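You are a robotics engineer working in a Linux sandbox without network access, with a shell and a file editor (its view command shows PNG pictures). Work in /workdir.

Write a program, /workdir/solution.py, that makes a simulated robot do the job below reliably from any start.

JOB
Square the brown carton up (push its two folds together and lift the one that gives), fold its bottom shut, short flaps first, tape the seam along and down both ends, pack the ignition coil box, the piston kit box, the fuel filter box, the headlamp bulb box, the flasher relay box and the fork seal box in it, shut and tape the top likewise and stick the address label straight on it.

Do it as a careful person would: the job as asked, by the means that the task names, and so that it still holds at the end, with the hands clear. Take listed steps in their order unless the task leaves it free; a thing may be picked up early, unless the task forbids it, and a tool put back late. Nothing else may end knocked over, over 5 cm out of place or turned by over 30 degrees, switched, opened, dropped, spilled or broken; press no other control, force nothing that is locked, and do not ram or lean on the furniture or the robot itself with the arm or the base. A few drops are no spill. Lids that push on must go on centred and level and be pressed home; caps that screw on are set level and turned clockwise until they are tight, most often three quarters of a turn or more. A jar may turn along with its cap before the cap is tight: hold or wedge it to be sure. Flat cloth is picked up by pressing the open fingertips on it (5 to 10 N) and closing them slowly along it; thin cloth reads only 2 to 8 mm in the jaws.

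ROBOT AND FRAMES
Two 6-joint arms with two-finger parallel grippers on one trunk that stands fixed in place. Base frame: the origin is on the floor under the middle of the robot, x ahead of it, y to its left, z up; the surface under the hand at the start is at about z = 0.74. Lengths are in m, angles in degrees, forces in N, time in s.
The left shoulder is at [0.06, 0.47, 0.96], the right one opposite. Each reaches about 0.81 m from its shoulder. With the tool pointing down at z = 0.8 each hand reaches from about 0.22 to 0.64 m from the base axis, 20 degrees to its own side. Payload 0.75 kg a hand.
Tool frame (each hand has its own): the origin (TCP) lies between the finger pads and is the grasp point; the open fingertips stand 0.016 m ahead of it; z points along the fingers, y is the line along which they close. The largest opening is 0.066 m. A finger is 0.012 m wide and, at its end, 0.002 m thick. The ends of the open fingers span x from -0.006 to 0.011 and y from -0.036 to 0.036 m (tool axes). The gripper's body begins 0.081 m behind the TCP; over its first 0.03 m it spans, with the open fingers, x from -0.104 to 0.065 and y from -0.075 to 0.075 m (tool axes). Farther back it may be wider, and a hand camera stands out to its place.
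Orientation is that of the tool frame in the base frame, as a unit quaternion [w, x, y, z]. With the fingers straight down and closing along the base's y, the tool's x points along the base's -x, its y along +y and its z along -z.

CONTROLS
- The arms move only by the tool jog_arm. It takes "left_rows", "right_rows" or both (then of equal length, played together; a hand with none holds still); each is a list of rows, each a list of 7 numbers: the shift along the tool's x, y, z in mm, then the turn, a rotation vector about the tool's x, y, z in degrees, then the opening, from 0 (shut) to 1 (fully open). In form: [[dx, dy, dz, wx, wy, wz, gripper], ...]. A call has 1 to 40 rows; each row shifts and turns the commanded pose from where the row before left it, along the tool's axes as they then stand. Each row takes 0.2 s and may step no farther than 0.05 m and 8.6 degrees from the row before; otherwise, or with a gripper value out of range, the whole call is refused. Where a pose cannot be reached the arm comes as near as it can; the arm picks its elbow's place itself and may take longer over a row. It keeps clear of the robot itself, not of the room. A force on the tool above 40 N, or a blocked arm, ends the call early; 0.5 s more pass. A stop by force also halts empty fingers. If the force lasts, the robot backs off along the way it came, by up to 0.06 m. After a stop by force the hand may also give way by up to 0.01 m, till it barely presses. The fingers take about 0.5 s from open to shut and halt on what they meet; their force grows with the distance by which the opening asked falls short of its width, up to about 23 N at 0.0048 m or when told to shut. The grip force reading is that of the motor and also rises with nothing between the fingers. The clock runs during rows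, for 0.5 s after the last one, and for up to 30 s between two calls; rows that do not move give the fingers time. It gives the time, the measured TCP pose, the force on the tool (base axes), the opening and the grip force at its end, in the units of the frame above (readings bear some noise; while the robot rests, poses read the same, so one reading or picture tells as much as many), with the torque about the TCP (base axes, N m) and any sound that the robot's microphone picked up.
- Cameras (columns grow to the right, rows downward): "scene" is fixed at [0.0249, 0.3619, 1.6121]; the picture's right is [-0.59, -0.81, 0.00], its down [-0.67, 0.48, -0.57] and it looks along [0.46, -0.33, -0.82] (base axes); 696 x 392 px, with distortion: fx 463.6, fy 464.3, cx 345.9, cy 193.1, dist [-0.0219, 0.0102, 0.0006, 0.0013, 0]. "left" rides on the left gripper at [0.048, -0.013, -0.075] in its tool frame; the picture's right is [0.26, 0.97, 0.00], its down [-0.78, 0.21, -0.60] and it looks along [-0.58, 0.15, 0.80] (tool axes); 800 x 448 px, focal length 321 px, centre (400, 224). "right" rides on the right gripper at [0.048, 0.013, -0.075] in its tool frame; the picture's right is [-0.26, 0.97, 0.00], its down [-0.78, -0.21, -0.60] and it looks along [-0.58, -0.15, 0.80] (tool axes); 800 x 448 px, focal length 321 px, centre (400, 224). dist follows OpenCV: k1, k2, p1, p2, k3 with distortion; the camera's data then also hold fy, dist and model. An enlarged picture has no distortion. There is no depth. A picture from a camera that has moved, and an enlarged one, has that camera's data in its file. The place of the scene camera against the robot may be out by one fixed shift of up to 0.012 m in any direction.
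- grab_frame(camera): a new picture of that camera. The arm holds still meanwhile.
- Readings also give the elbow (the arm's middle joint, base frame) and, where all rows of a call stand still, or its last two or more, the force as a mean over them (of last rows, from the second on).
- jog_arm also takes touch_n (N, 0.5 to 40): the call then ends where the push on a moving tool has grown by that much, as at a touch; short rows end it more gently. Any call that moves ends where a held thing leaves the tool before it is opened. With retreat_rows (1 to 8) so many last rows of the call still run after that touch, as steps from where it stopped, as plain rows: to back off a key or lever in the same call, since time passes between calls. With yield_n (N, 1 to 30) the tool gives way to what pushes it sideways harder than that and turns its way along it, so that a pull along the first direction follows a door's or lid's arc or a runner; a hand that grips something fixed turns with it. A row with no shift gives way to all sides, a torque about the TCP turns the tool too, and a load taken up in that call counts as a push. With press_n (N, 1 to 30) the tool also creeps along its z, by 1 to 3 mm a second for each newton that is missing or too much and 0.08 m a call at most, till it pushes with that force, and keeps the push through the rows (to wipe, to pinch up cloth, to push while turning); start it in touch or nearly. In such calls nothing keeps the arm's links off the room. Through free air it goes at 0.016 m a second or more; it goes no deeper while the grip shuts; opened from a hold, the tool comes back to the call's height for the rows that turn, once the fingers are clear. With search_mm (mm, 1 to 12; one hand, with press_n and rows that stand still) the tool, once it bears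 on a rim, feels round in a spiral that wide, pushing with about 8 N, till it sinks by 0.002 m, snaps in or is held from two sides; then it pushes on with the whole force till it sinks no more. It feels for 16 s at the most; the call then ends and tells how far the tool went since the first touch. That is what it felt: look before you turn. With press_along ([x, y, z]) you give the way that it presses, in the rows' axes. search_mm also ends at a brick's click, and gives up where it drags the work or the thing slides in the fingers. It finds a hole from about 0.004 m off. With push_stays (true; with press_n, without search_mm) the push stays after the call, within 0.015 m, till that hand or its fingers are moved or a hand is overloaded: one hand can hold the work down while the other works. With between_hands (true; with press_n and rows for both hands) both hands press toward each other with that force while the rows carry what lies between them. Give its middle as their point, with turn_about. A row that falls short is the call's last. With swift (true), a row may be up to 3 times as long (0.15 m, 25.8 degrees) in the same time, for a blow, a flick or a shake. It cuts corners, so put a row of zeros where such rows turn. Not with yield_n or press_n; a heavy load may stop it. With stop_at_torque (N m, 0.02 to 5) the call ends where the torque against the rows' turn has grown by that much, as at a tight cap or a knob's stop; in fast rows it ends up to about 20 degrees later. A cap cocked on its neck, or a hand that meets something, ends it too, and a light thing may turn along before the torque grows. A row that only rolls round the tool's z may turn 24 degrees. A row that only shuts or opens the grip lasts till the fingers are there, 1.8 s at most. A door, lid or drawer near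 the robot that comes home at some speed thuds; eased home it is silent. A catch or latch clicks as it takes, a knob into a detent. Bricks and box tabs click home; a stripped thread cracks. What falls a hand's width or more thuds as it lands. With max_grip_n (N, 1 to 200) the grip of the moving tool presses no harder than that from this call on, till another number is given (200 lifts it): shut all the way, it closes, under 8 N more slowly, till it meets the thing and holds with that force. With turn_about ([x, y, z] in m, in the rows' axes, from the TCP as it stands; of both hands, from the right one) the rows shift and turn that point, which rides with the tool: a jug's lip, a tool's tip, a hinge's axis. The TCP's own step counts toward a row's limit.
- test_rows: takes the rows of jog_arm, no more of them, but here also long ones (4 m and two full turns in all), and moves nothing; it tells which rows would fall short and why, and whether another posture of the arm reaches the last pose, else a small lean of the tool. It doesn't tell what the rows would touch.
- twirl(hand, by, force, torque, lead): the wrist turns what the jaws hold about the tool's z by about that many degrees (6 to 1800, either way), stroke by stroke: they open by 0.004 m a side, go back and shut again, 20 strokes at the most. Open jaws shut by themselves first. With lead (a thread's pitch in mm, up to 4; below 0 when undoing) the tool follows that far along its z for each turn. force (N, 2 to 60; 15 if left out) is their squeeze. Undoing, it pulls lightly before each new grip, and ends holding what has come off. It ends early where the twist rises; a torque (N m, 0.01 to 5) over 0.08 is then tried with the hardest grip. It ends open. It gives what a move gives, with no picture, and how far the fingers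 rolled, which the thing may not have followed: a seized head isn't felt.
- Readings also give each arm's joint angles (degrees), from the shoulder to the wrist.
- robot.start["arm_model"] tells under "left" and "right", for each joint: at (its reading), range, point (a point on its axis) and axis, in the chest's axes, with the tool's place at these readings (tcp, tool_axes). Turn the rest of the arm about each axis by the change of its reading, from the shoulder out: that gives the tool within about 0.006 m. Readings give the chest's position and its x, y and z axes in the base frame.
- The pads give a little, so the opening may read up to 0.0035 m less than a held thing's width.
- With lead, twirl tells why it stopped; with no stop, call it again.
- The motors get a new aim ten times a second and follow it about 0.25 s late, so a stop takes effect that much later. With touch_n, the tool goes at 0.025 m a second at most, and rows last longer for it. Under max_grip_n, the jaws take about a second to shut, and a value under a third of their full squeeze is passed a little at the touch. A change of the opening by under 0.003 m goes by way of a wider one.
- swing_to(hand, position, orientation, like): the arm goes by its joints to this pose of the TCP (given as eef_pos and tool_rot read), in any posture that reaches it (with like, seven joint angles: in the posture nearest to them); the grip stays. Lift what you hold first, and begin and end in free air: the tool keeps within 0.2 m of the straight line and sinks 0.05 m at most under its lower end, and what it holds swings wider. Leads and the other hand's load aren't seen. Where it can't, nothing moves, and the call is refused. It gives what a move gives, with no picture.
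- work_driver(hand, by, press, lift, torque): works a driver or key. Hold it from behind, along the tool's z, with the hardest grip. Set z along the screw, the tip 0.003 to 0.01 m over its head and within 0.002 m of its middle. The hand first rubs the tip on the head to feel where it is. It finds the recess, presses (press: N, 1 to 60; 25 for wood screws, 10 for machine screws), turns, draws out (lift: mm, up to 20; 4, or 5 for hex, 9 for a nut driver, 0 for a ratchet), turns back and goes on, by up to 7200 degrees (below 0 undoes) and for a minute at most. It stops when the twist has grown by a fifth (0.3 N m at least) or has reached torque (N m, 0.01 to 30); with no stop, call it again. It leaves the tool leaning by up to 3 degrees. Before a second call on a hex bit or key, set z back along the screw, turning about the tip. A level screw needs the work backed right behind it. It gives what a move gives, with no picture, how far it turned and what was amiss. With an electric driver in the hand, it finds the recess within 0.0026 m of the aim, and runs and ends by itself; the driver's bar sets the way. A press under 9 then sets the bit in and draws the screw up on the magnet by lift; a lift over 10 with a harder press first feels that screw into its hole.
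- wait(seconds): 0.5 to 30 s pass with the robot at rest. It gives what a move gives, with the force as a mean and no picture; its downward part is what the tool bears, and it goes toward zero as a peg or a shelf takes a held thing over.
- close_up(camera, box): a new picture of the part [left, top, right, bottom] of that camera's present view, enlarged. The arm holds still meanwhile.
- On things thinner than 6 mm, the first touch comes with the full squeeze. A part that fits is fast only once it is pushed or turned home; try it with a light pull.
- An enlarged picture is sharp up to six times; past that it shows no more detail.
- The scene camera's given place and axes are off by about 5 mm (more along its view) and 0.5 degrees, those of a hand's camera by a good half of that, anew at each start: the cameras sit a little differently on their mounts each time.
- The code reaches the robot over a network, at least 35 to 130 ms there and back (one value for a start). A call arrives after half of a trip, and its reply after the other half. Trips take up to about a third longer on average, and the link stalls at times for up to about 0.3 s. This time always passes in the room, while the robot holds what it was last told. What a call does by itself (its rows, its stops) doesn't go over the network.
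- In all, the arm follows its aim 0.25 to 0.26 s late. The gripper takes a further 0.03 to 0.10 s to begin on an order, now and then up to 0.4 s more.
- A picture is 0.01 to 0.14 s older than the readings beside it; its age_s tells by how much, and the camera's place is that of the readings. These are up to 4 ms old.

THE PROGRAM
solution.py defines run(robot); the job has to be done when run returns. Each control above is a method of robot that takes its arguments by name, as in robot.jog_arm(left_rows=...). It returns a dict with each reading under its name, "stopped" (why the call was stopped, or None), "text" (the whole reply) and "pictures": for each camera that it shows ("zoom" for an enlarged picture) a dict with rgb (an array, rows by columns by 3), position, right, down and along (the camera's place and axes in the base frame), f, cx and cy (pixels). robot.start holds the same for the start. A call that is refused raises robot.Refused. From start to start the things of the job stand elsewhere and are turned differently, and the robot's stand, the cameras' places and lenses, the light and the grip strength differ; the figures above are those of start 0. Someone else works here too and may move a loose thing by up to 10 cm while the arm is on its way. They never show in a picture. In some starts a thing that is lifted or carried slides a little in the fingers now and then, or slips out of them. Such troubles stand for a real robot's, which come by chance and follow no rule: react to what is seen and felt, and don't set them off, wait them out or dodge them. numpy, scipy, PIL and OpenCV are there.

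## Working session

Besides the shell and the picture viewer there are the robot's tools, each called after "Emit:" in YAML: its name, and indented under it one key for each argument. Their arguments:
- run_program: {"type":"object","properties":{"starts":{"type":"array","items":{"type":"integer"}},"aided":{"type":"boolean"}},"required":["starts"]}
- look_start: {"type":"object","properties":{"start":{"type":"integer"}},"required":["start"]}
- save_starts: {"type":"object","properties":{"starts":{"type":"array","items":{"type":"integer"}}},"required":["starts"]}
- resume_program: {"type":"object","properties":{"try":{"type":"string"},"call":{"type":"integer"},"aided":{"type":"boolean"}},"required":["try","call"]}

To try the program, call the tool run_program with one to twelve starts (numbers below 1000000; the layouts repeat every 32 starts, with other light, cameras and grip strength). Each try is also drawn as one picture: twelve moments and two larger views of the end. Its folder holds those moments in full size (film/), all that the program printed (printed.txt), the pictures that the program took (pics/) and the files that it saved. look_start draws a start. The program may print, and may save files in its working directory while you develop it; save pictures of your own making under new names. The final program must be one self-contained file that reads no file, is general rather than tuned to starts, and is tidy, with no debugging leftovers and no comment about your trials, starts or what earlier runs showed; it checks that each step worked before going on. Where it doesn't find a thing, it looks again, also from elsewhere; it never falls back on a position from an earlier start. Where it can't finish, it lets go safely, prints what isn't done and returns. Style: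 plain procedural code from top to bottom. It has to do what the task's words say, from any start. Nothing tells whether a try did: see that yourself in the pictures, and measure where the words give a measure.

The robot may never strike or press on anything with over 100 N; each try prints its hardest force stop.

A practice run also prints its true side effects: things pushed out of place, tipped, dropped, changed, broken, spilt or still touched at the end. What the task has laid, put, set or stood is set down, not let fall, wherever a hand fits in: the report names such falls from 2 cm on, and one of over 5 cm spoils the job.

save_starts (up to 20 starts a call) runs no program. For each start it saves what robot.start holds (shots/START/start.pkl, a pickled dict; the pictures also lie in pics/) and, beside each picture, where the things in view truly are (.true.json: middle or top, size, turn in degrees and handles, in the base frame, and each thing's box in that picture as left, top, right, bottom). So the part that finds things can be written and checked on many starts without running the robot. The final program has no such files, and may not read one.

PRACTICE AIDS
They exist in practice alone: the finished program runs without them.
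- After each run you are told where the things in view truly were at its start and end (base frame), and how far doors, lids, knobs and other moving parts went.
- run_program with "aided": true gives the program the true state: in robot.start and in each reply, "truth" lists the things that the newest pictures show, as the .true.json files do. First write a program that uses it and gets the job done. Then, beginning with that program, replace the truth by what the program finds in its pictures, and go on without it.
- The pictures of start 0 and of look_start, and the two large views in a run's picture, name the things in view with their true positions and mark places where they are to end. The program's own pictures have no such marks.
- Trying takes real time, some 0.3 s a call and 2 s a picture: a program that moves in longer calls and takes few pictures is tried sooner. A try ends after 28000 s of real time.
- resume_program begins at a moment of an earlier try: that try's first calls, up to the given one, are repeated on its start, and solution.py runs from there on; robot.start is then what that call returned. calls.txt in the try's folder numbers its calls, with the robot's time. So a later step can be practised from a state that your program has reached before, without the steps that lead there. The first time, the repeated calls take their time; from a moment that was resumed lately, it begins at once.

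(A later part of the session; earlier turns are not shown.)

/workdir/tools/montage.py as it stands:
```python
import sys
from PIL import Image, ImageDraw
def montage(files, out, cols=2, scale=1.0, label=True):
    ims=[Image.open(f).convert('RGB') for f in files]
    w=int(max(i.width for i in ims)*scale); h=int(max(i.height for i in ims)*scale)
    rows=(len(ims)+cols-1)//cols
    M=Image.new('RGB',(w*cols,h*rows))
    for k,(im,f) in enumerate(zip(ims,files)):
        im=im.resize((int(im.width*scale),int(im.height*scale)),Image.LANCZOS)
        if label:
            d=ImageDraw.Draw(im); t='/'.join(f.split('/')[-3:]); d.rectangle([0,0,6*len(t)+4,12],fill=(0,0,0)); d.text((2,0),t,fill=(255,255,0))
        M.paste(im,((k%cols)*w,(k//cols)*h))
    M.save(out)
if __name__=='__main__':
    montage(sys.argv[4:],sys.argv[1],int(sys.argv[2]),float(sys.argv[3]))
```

View /workdir/view/a.png

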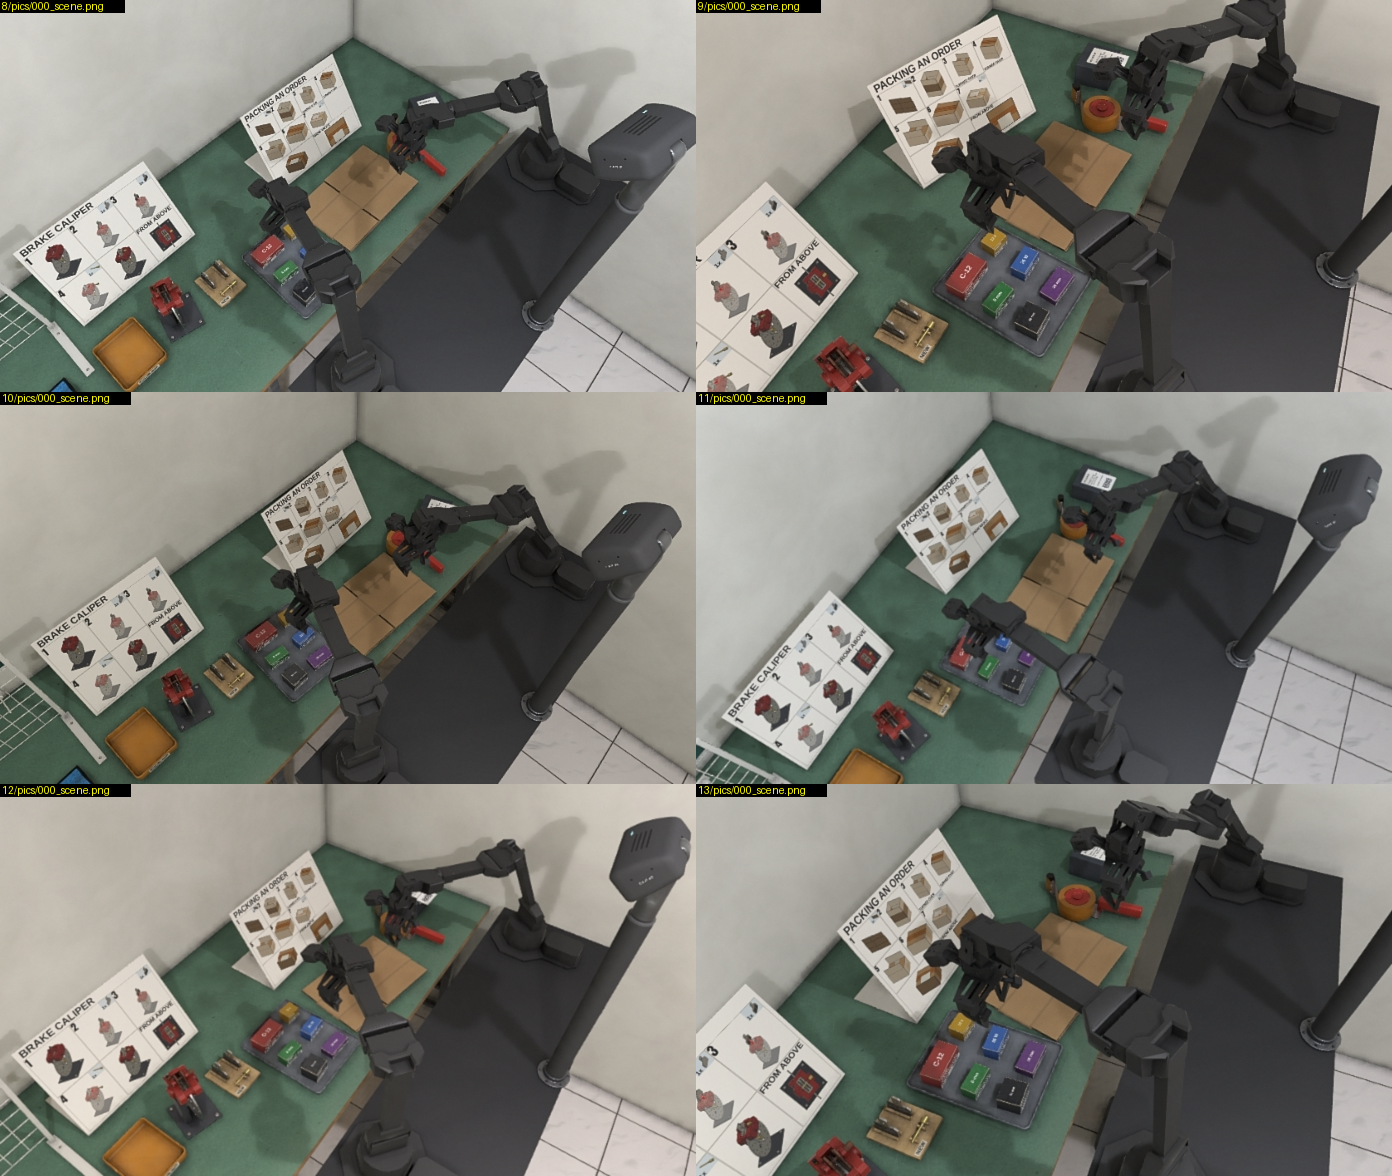

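View /workdir/view/b.png

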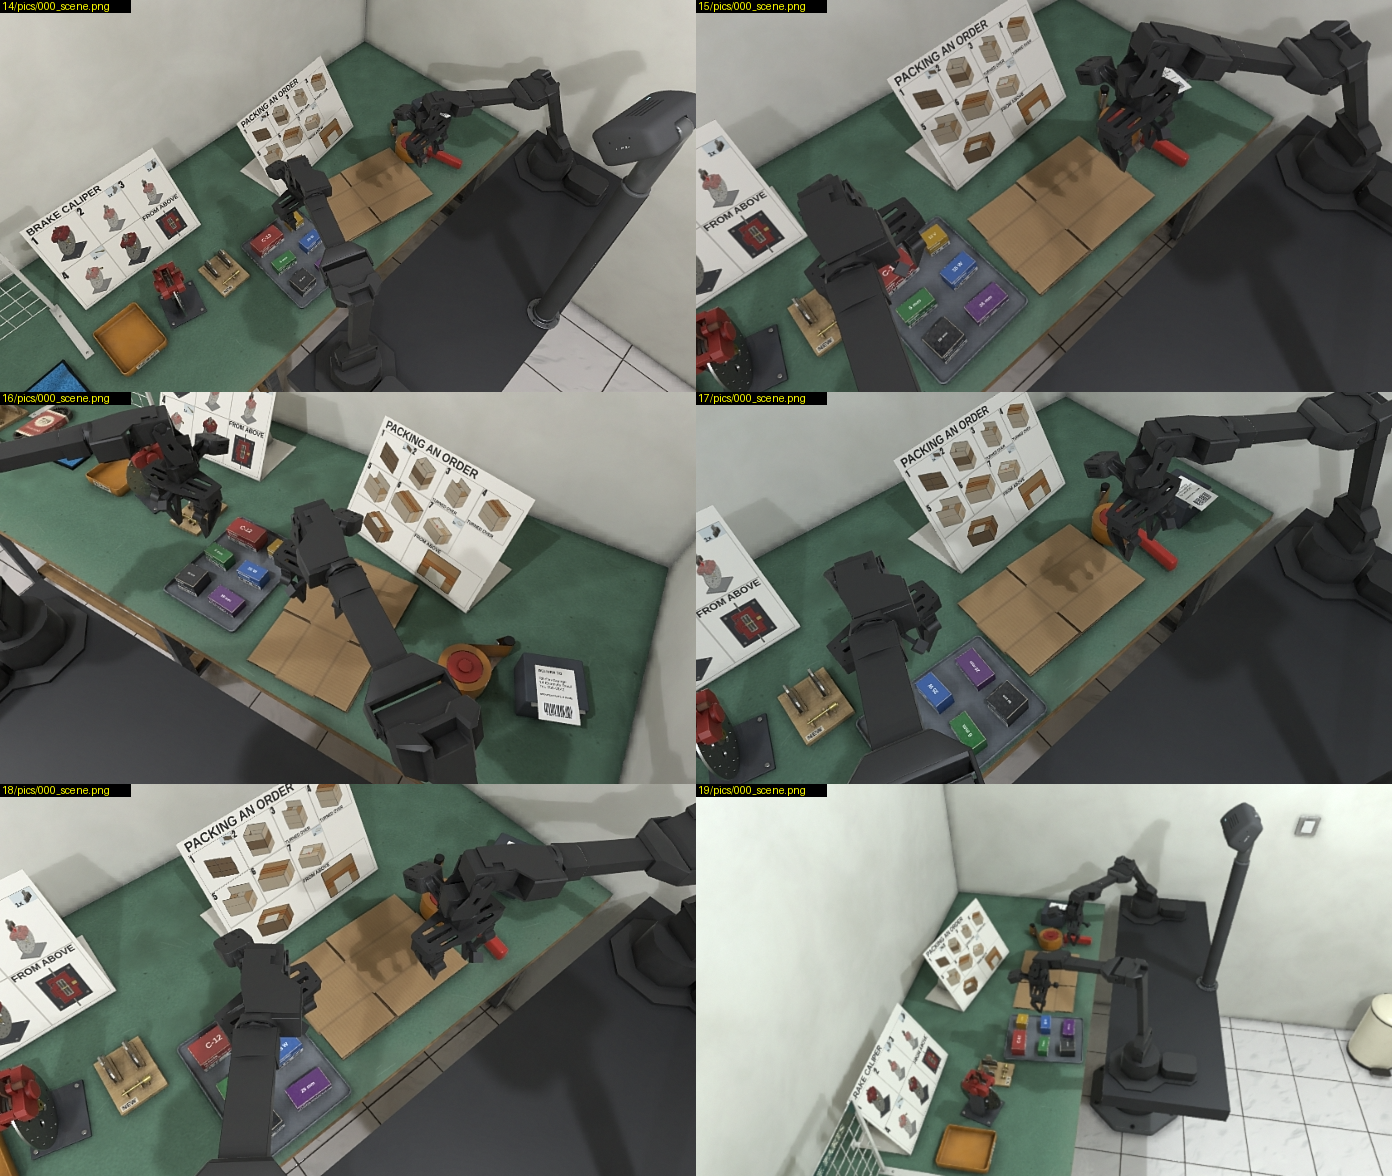

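```bash
cd /workdir; mkdir -p src; cat > src/base0.py <<'E'
import time
import numpy as np
import cv2
from scipy.spatial.transform import Rotation as Rot

S = {}
def quat_mat(q): return Rot.from_quat([q[1], q[2], q[3], q[0]]).as_matrix()
def pose(h):
    r = S['r']; return np.array(r[h + '_eef_pos'], float), quat_mat(r[h + '_tool_rot'])
def tool(z, x):
    z = np.array(z, float); z /= np.linalg.norm(z); x = np.array(x, float); x = x - z * (x @ z); x /= np.linalg.norm(x)
    return np.column_stack([x, np.cross(z, x), z])
def rows_to(p0, R0, p1, R1, g, step=0.04, turn=8):
    rv = Rot.from_matrix(R0.T @ R1).as_rotvec()
    n = int(max(1, np.ceil(np.linalg.norm(p1 - p0) / step), np.ceil(np.degrees(np.linalg.norm(rv)) / turn)))
    rows = []; R = R0
    for i in range(n):
        rows.append([*(R.T @ (p1 - p0) / n * 1000), *np.degrees(rv / n), g]); R = R @ Rot.from_rotvec(rv / n).as_matrix()
    return [[float(v) for v in r] for r in rows]
def go(h, p, R, g=1.0, **k):
    p0, R0 = pose(h); t=time.time()
    S['r'] = r = S['robot'].jog_arm(**{h + '_rows': rows_to(p0, R0, np.array(p, float), R, g)}, **k)
    p1, R1 = pose(h)
    print(h, 'err', np.round((p1 - p) * 1000, 1), np.round(np.degrees(Rot.from_matrix(R1 @ R.T).as_rotvec()), 1), r[h + '_force'], r['stopped'], list(r['pictures']), 'dt %.1f'%(time.time()-t), r['t'])
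    return r
E
cat src/base0.py > solution.py; cat >> solution.py <<'E'
def run(robot):
    S['robot'] = robot; S['r'] = robot.start
    print([a for a in dir(robot) if not a.startswith('_')])
    D = tool([0,0,-1],[-1,0,0])
    r = go('left', [0.35,0.5,1.0], D)
    print(r['text']); print(r.keys())
    go('right', [0.45,-0.12,1.0], tool([0.3,0,-1],[-1,0,0]))
    t=time.time(); r = robot.grab_frame(camera='right'); print(time.time()-t, r['text'], r.keys())
    go('right', [0.28,-0.35,0.95], tool([-0.3,0,-1],[-1,0,0]))
    robot.grab_frame(camera='right')
    robot.grab_frame(camera='scene')
    r=robot.close_up(camera='scene', box=[160,0,380,190]); print(r['text'], {k:v for k,v in r['pictures']['zoom'].items() if k!='rgb'}, r['pictures']['zoom']['rgb'].shape)
    robot.close_up(camera='scene', box=[400,60,580,200])
    go('right', [0.40,-0.33,0.88], tool([-0.3,0,-1],[-1,0,0]))
    robot.grab_frame(camera='right')
    go('right', [0.45,-0.33,0.88], tool([-0.6,0,-1],[-1,0,0]))
    robot.grab_frame(camera='right')
E
```

```text
(no output)
```

Emit:
run_program:
  starts: [0]
  aided: true

```text
start 0: the program ran to its end; ended at 9 s after 12 calls; force stops 0; side effects: none; picture: runs/003_start0/film.png
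truly, at the start (base frame, m): brown carton middle [0.494, 0.052, 0.742], turned -93.0 degrees; ignition coil box middle [0.557, 0.345, 0.764], turned -90.0 degrees; brown carton inside top [0.45, 0.055, 0.818], turned -93.0 degrees; piston kit box middle [0.37, 0.365, 0.765], turned -88.0 degrees; fuel filter box middle [0.462, 0.358, 0.762], turned -95.0 degrees; headlamp bulb box middle [0.458, 0.248, 0.763], turned -89.0 degrees; flasher relay box middle [0.552, 0.235, 0.763], turned -96.0 degrees; fork seal box middle [0.366, 0.259, 0.756], turned -94.0 degrees; address label middle [0.454, -0.464, 0.815], turned -107.0 degrees; brown carton back bottom flap middle [0.396, -0.092, 0.751], turned to 0.0 degrees (shut 90.0, open 0.0); order tray middle [0.46, 0.303, 0.746], turned -92.0 degrees; brown carton front bottom flap middle [0.405, 0.057, 0.742], turned to 0.0 degrees (shut 90.0, open 0.0); brown carton left bottom flap middle [0.411, 0.092, 0.748], turned to 0.0 degrees (shut 90.0, open 0.0); new pad pin middle [0.537, 0.508, 0.766], turned 35.0 degrees; brown carton back wall middle [0.485, -0.098, 0.751], turned to 178.0 degrees (shut 90.0, open 0.0); brown carton left wall middle [0.496, 0.087, 0.748], turned to 2.0 degrees (shut 90.0, open 0.0)
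truly, at the end (base frame, m): brown carton middle [0.494, 0.052, 0.742], turned -93.0 degrees; ignition coil box middle [0.557, 0.345, 0.764], turned -90.0 degrees; brown carton inside top [0.45, 0.055, 0.818], turned -93.0 degrees; piston kit box middle [0.37, 0.365, 0.765], turned -88.0 degrees; fuel filter box middle [0.462, 0.358, 0.762], turned -95.0 degrees; headlamp bulb box middle [0.458, 0.248, 0.763], turned -89.0 degrees; flasher relay box middle [0.552, 0.235, 0.763], turned -96.0 degrees; fork seal box middle [0.366, 0.259, 0.756], turned -94.0 degrees; address label middle [0.454, -0.464, 0.815], turned -107.0 degrees; red tape gun middle [0.425, -0.278, 0.769], turned 3.0 degrees; label feeder middle [0.479, -0.471, 0.777], turned -107.0 degrees; brown carton right bottom flap middle [0.398, -0.128, 0.744], turned to -0.0 degrees (shut 90.0, open 0.0); brown carton right top flap middle [0.568, -0.138, 0.744], turned to -0.0 degrees (shut 90.0, open 0.0); brown carton back wall middle [0.485, -0.098, 0.751], turned to 178.0 degrees (shut 90.0, open 0.0); brown carton back bottom flap middle [0.396, -0.092, 0.751], turned to 0.0 degrees (shut 90.0, open 0.0); rusty pad pin middle [0.583, 0.654, 0.921], turned -105.0 degrees
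truly, parts that move: brown carton back bottom flap turns from 90 (shut) to 0 (open) degrees: 0 at the start, 0 to 0 on the way, 0 at the end; brown carton front bottom flap turns from 90 (shut) to 0 (open) degrees: 0 at the start, 0 to 0 on the way, 0 at the end; brown carton left bottom flap turns from 90 (shut) to 0 (open) degrees: 0 at the start, 0 to 0 on the way, 0 at the end; brown carton back wall turns from 90 (shut) to 0 (open) degrees: 178 at the start, 178 to 178 on the way, 178 at the end; brown carton left wall turns from 90 (shut) to 0 (open) degrees: 2 at the start, 2 to 2 on the way, 2 at the end; brown carton back top flap turns from 90 (shut) to 0 (open) degrees: 0 at the start, 0 to 0 on the way, 0 at the end; brown carton right top flap turns from 90 (shut) to 0 (open) degrees: -0 at the start, -0 to -0 on the way, -0 at the end; brown carton right bottom flap turns from 90 (shut) to 0 (open) degrees: -0 at the start, -0 to -0 on the way, -0 at the end
['Refused', 'start']
left err [ 3.   1.3 -1.8] [-0.3  0.2 -0.1] [4.7, 0.6, -0.7] None [] dt 1.3 1.4
t: 1.4
left_eef_pos: [0.353, 0.5013, 0.9982]
left_tool_rot: [-0.002, 0.001, 1.0, -0.003]
left_force: [4.7, 0.6, -0.7]
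left_wrist_torque: [0.05, -0.02, -0.02]
left_grip_width: 0.0661
left_grasp_force: 0.1
left_joint angles: [-6.3, -10.6, 0.0, 113.7, 0.3, 77.2, -6.5]
left_elbow: [0.0619, 0.4715, 1.2648]
right_eef_pos: [0.3517, -0.0274, 0.985]
right_tool_rot: [-0.004, -0.002, 1.0, -0.008]
right_force: [1.9, 2.0, 1.6]
right_wrist_torque: [-0.05, 0.08, 0.01]
right_grip_width: 0.0659
right_grasp_force: 0.2
right_joint angles: [56.6, 39.1, 0.0, 45.3, 0.0, 96.7, 56.4]
right_elbow: [0.1878, -0.2748, 1.1561]
left joints allow a turn about the tool's z of: [160.0, -180.0]
chest position: [-0.0001, -0.0, 0.9597]
chest axes: [[1.0, 0.0, 0.0], [0.0, 1.0, 0.0], [0.0, 0.0, 1.0]]
dict_keys(['stopped', 'text', 't', 'left_eef_pos', 'left_tool_rot', 'left_force', 'left_wrist_torque', 'left_grip_width', 'left_grasp_force', 'left_joint angles', 'left_elbow', 'right_eef_pos', 'right_tool_rot', 'right_force', 'right_wrist_torque', 'right_grip_width', 'right_grasp_force', 'right_joint angles', 'right_elbow', "left joints allow a turn about the tool's z of", 'chest position', 'chest axes', 'truth', 'pictures'])
right err [ 0.1  1.4 -7.2] [-0.4  1.3 -0.3] [5.0, 5.7, 1.4] None [] dt 1.3 2.8
1.263800859451294 taken dict_keys(['stopped', 'text', 'taken', 'truth', 'pictures'])
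right err [ 5.2 -0.1  0.5] [ 1.  -1.5  0.4] [3.3, 0.9, 0.5] None [] dt 1.8 5.2
2.04 times; it has an f, cx and cy of its own {'position': array([0.0249, 0.3619, 1.6121]), 'right': array([-0.5876, -0.8091,  0.    ]), 'down': array([-0.6675,  0.4848, -0.5652]), 'along': array([ 0.4573, -0.3321, -0.825 ]), 'f': 943.8, 'cx': 504.1, 'cy': 395.7, 'age_s': 0.096} (390, 696, 3)
right err [-7.9 -1.1  1. ] [0.  0.5 0. ] [-4.0, -0.5, 0.1] None [] dt 1.3 7.3
right err [ 2.5 -1.1 -0.9] [-0.1 -0.4 -0.4] [-4.9, -2.2, -0.5] None [] dt 0.9 8.4
```

```bash
cd /workdir; ls -R runs/003_start0; cat runs/003_start0/calls.txt | cut -c1-200; python3 tools/montage.py view/a.png 2 1.0 $(ls runs/003_start0/pics/*.png | grep -v '/000')
```

```text
runs/003_start0:
calls.txt
film
film.png
pics
printed.txt
solution.py

runs/003_start0/film:
00_0s.png
01_0s.png
02_5s.png
03_5s.png
04_5s.png
05_5s.png
06_5s.png
07_5s.png
08_5s.png
09_5s.png
10_9s.png
11_9s.png

runs/003_start0/pics:
000_left.json
000_left.png
000_right.json
000_right.png
000_scene.json
000_scene.png
003_right.json
003_right.png
006_right.json
006_right.png
007_scene.json
007_scene.png
008_zoom.json
008_zoom.png
009_zoom.json
009_zoom.png
011_right.json
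011_right.png
013_right.json
013_right.png
1 1.4 s jog_arm
2 2.8 s jog_arm
3 2.9 s grab_frame
4 5.2 s jog_arm
5 5.2 s grab_frame
6 5.3 s grab_frame
7 5.7 s close_up
8 5.8 s close_up
9 7.3 s jog_arm
10 7.4 s grab_frame
11 8.4 s jog_arm
12 8.6 s grab_frame
```

View /workdir/view/a.png

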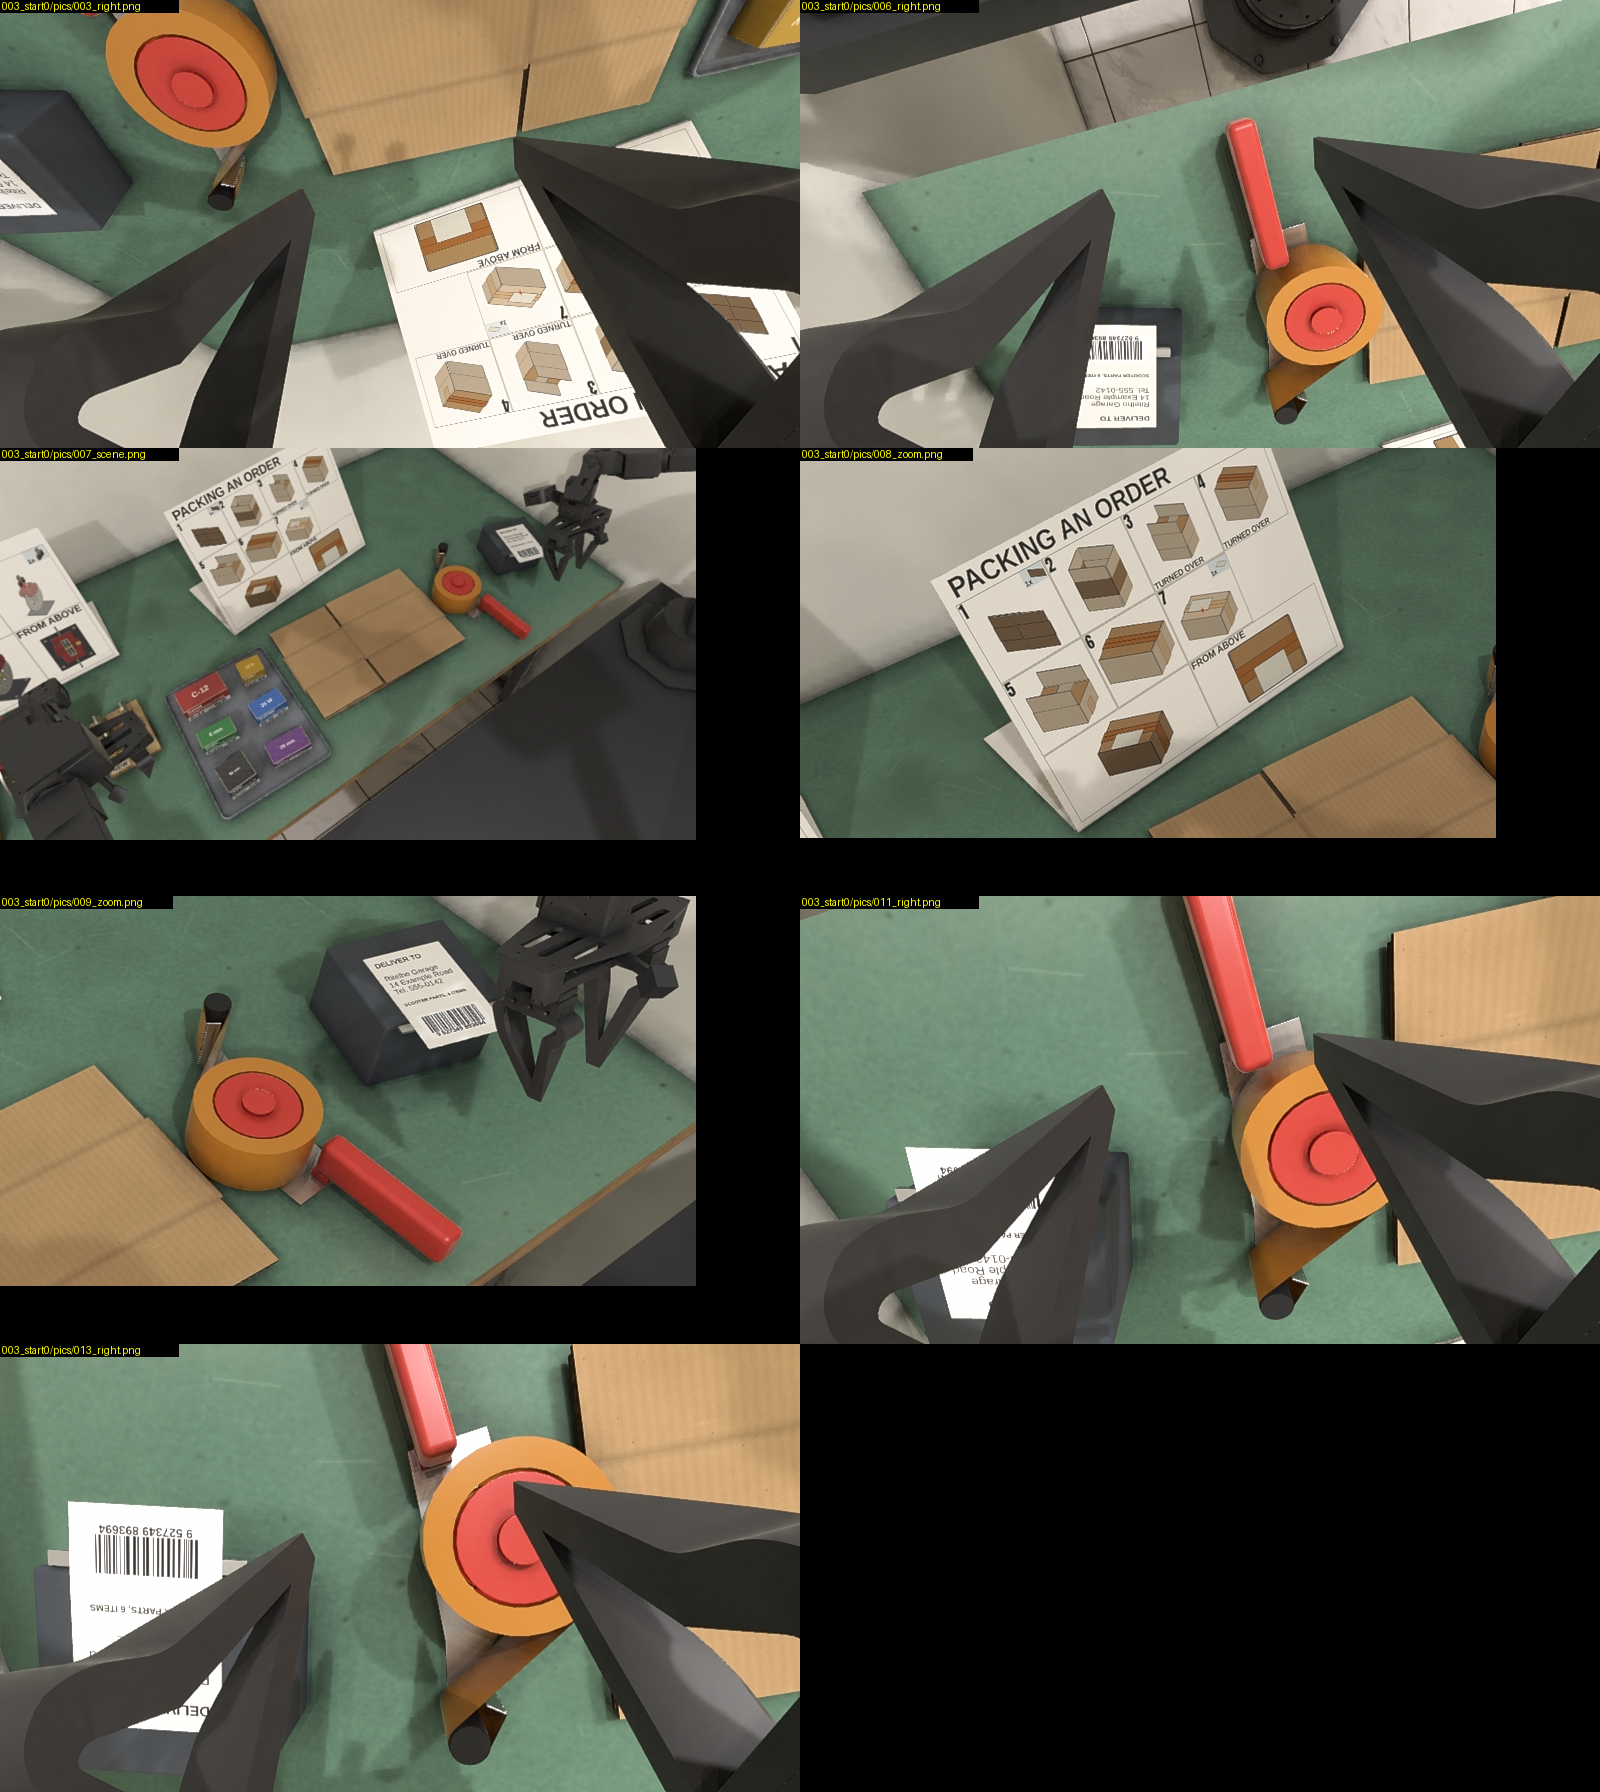

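View /workdir/runs/003_start0/film.png

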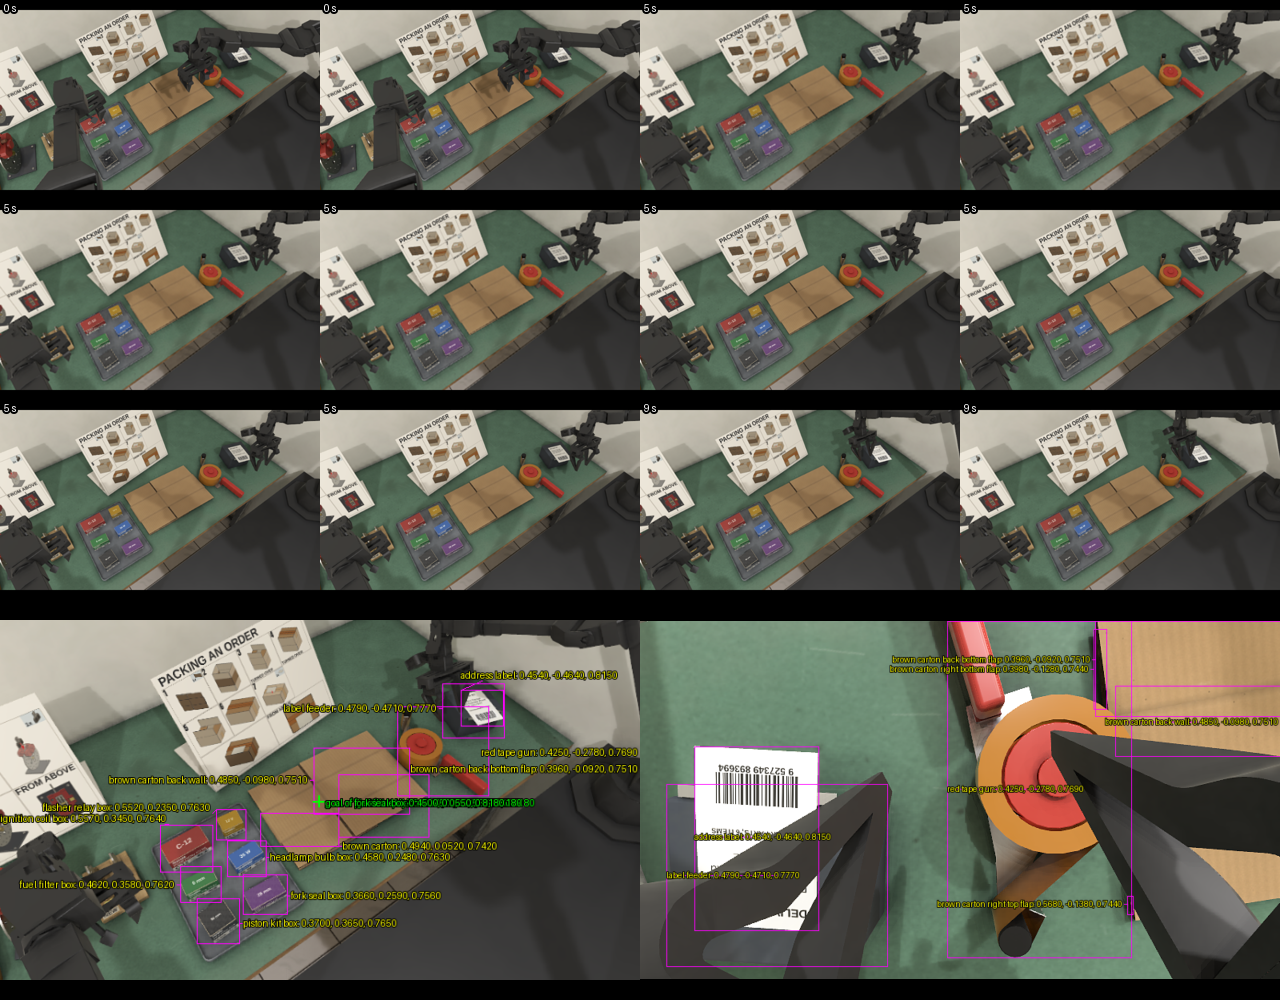

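```bash
cd /workdir; cat src/base0.py > solution.py; cat >> solution.py <<'E'
def proj(pic, P):
    d = np.array(P) - pic['position']; z = d @ pic['along']
    return np.array([pic['cx'] + pic['f'] * (d @ pic['right']) / z, pic['cy'] + pic.get('fy', pic['f']) * (d @ pic['down']) / z]), z
def zoom(cam, P, half):
    pic = S['robot'].grab_frame(camera=cam)['pictures'][cam]
    (u, v), z = proj(pic, P); w = half * pic['f'] / z
    H, W = pic['rgb'].shape[:2]
    return S['robot'].close_up(camera=cam, box=[int(max(0,u - w*1.4)), int(max(0,v - w*0.8)), int(min(W,u + w*1.4)), int(min(H,v + w*0.8))])
def run(robot):
    S['robot'] = robot; S['r'] = robot.start
    D = tool([0,0,-1],[-1,0,0])
    r = go('left', [0.35,0.5,1.0], D)
    go('right', [0.28,-0.45,1.0], D)
    r=robot.close_up(camera='scene', box=[170,30,290,100])
    r=robot.close_up(camera='scene', box=[260,0,380,70])
    r=robot.close_up(camera='scene', box=[190,75,330,160])
    r=robot.close_up(camera='scene', box=[400,80,500,140])
    # nose seen from the carton's side
    go('right', [0.45,-0.15,0.95], D)
    go('right', [0.50,-0.15,0.84], tool([0,-0.6,-1],[0,1,0]))
    r=zoom('right', [0.53,-0.285,0.77], 0.07)
    for t in r['truth']: print(t)
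    go('right', [0.50,-0.15,0.95], D)
    go('right', [0.50,-0.33,0.95], D)
    go('right', [0.56,-0.29,0.86], tool([-0.4,0,-1],[-1,0,0]))
    r=zoom('right', [0.53,-0.285,0.79], 0.05)
    go('right', [0.58,-0.34,0.88], tool([-0.6,0,-1],[-1,0,0]))
    r=zoom('right', [0.53,-0.285,0.79], 0.05)
    print(S['r']['truth'])
E
```

```text
(no output)
```

Emit:
run_program:
  starts: [0]
  aided: true

```text
start 0: the program ran to its end; ended at 18 s after 18 calls; force stops 0; side effects: none; picture: runs/004_start0/film.png
truly, at the start (base frame, m): brown carton middle [0.494, 0.052, 0.742], turned -93.0 degrees; ignition coil box middle [0.557, 0.345, 0.764], turned -90.0 degrees; brown carton inside top [0.45, 0.055, 0.818], turned -93.0 degrees; piston kit box middle [0.37, 0.365, 0.765], turned -88.0 degrees; fuel filter box middle [0.462, 0.358, 0.762], turned -95.0 degrees; headlamp bulb box middle [0.458, 0.248, 0.763], turned -89.0 degrees; flasher relay box middle [0.552, 0.235, 0.763], turned -96.0 degrees; fork seal box middle [0.366, 0.259, 0.756], turned -94.0 degrees; address label middle [0.454, -0.464, 0.815], turned -107.0 degrees; brown carton back bottom flap middle [0.396, -0.092, 0.751], turned to 0.0 degrees (shut 90.0, open 0.0); order tray middle [0.46, 0.303, 0.746], turned -92.0 degrees; brown carton front bottom flap middle [0.405, 0.057, 0.742], turned to 0.0 degrees (shut 90.0, open 0.0); brown carton left bottom flap middle [0.411, 0.092, 0.748], turned to 0.0 degrees (shut 90.0, open 0.0); new pad pin middle [0.537, 0.508, 0.766], turned 35.0 degrees; brown carton back wall middle [0.485, -0.098, 0.751], turned to 178.0 degrees (shut 90.0, open 0.0); brown carton left wall middle [0.496, 0.087, 0.748], turned to 2.0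 degrees (shut 90.0, open 0.0)
truly, at the end (base frame, m): brown carton middle [0.494, 0.052, 0.742], turned -93.0 degrees; ignition coil box middle [0.557, 0.345, 0.764], turned -90.0 degrees; brown carton inside top [0.45, 0.055, 0.818], turned -93.0 degrees; piston kit box middle [0.37, 0.365, 0.765], turned -88.0 degrees; fuel filter box middle [0.462, 0.358, 0.762], turned -95.0 degrees; headlamp bulb box middle [0.458, 0.248, 0.763], turned -89.0 degrees; flasher relay box middle [0.552, 0.235, 0.763], turned -96.0 degrees; fork seal box middle [0.366, 0.259, 0.756], turned -94.0 degrees; address label middle [0.454, -0.464, 0.815], turned -107.0 degrees; red tape gun middle [0.425, -0.278, 0.769], turned 3.0 degrees; brown carton right top flap middle [0.568, -0.138, 0.744], turned to -0.0 degrees (shut 90.0, open 0.0); brown carton right wall middle [0.483, -0.133, 0.744], turned to 2.0 degrees (shut 90.0, open 0.0); label feeder middle [0.479, -0.471, 0.777], turned -107.0 degrees; brown carton back top flap middle [0.574, -0.103, 0.751], turned to 0.0 degrees (shut 90.0, open 0.0); brown carton back wall middle [0.485, -0.098, 0.751], turned to 178.0 degrees (shut 90.0, open 0.0); rusty pad pin middle [0.583, 0.654, 0.921], turned -105.0 degrees
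truly, parts that move: brown carton back bottom flap turns from 90 (shut) to 0 (open) degrees: 0 at the start, 0 to 0 on the way, 0 at the end; brown carton front bottom flap turns from 90 (shut) to 0 (open) degrees: 0 at the start, 0 to 0 on the way, 0 at the end; brown carton left bottom flap turns from 90 (shut) to 0 (open) degrees: 0 at the start, 0 to 0 on the way, 0 at the end; brown carton back wall turns from 90 (shut) to 0 (open) degrees: 178 at the start, 178 to 178 on the way, 178 at the end; brown carton left wall turns from 90 (shut) to 0 (open) degrees: 2 at the start, 2 to 2 on the way, 2 at the end; brown carton back top flap turns from 90 (shut) to 0 (open) degrees: 0 at the start, 0 to 0 on the way, 0 at the end; brown carton front top flap turns from 90 (shut) to 0 (open) degrees: 0 at the start, 0 to 0 on the way, 0 at the end; brown carton right top flap turns from 90 (shut) to 0 (open) degrees: -0 at the start, -0 to -0 on the way, -0 at the end
101, 0.004], 'yaw': -93.0, 'tilt': 0, 'foot_top_z': [0.74, 0.743]}, {'name': 'ignition coil box', 'centre': [0.557, 0.345, 0.764], 'size': [0.095, 0.05, 0.04], 'yaw': -90.0, 'tilt': 0, 'foot_top_z': [0.744, 0.784]}, {'name': 'brown carton inside', 'top': [0.45, 0.055, 0.818], 'size': [0.208, 0.138], 'yaw': -93.0}, {'name': 'piston kit box', 'centre': [0.37, 0.365, 0.765], 'size': [0.058, 0.055, 0.042], 'yaw': -88.0, 'tilt': 0, 'foot_top_z': [0.744, 0.786]}, {'name': 'fuel filter box', 'centre': [0.462, 0.358, 0.762], 'size': [0.07, 0.036, 0.036], 'yaw': -95.0, 'tilt': 0, 'foot_top_z': [0.744, 0.78]}, {'name': 'headlamp bulb box', 'centre': [0.458, 0.248, 0.763], 'size': [0.068, 0.038, 0.038], 'yaw': -89.0, 'tilt': 0, 'foot_top_z': [0.744, 0.782]}, {'name': 'flasher relay box', 'centre': [0.552, 0.235, 0.763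], 'size': [0.05, 0.04, 0.038], 'yaw': -96.0, 'tilt': 0, 'foot_top_z': [0.744, 0.782]}, {'name': 'fork seal box', 'centre': [0.366, 0.259, 0.756], 'size': [0.08, 0.044, 0.024], 'yaw': -94.0, 'tilt': 0, 'foot_top_z': [0.744, 0.768]}, {'name': 'address label', 'centre': [0.454, -0.464, 0.815], 'size': [0.076, 0.114, 0.0], 'yaw': -107.0, 'tilt': 0, 'foot_top_z': [0.814, 0.816]}, {'name': 'red tape gun', 'centre': [0.425, -0.278, 0.769], 'size': [0.307, 0.125, 0.058], 'yaw': 3.0, 'tilt': 0, 'foot_top_z': [0.74, 0.798], 'handles': [[0.333, -0.301, 0.769]]}, {'name': 'brown carton right top flap', 'centre': [0.568, -0.138, 0.744], 'handles': [[0.597, -0.14, 0.744]], 'moves': 'turns', 'axis': [-0.06, -1.0, 0.03], 'pivot': [0.53, -0.136, 0.744], 'now': -0.0, 'shut_open': [90.0, 0.0]}, {'name': 'brown carton right wall', 'centre': [0.483, -0.133, 0.744], 'moves': 'turns', 'axis': [-1.0, 0.06, 0.0], 'pivot': [0.487, -0.058, 0.743], 'now': 2.0, 'shut_open': [90.0, 0.0]}, {'name': 'label feeder', 'centre': [0.479, -0.471, 0.777], 'size': [0.12, 0.118, 0.075], 'yaw': -107.0, 'tilt': 0, 'foot_top_z': [0.74, 0.815]}, {'name': 'brown carton back top flap', 'centre': [0.574, -0.103, 0.751], 'handles': [[0.603, -0.105, 0.751]], 'moves': 'turns', 'axis': [0.06, 1.0, 0.0], 'pivot': [0.536, -0.101, 0.751], 'now': 0.0, 'shut_open': [90.0, 0.0]}, {'name': 'brown carton back wall', 'centre': [0.485, -0.098, 0.751], 'moves': 'turns', 'axis': [-1.0, 0.06, 0.0], 'pivot': [0.478, -0.207, 0.749], 'now': 178.0, 'shut_open': [90.0, 0.0]}, {'name': 'rusty pad pin', 'centre': [0.583, 0.654, 0.921], 'size': [0.012, 0.012, 0.063], 'yaw': -105.0, 'tilt': 90, 'foot_top_z': [0.915, 0.927]}]
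```

```bash
cd /workdir; grep err runs/004_start0/printed.txt; python3 tools/montage.py view/a.png 2 1.0 $(ls runs/004_start0/pics/*zoom.png)
```

```text
left err [ 3.   1.3 -1.8] [-0.3  0.2 -0.1] [4.7, 0.6, -0.7] None [] dt 1.2 1.4
right err [ 0.6  1.  -0.5] [ 0.7 -0.1  0. ] [2.8, 0.4, 1.1] None [] dt 2.4 4.2
right err [-2.5 -2.9 -2.5] [-0.1  0.6 -0.1] [-4.4, -3.9, -0.9] None [] dt 1.8 7.3
right err [-4.5  1.4  1.3] [1.1 2.4 6.2] [1.1, 1.5, -0.8] None [] dt 4.0 10.3
right err [ -1.8  -3.8 -10. ] [-0.7  0.2 -0.5] [1.6, 0.3, -2.7] None [] dt 2.2 13.4
right err [3.4 0.3 5.5] [ 1.1 -0.1 -0.1] [5.6, 1.3, 0.2] None [] dt 2.2 15.0
right err [-0.8 -0.7  7.6] [ 0.1 -0.9  0.1] [-4.0, -1.0, -0.3] None [] dt 1.6 16.7
right err [-19.6  50.1 -10.6] [  0.3 -10.6   0.2] [-3.5, -1.6, 2.1] None [] dt 0.8 17.9
```

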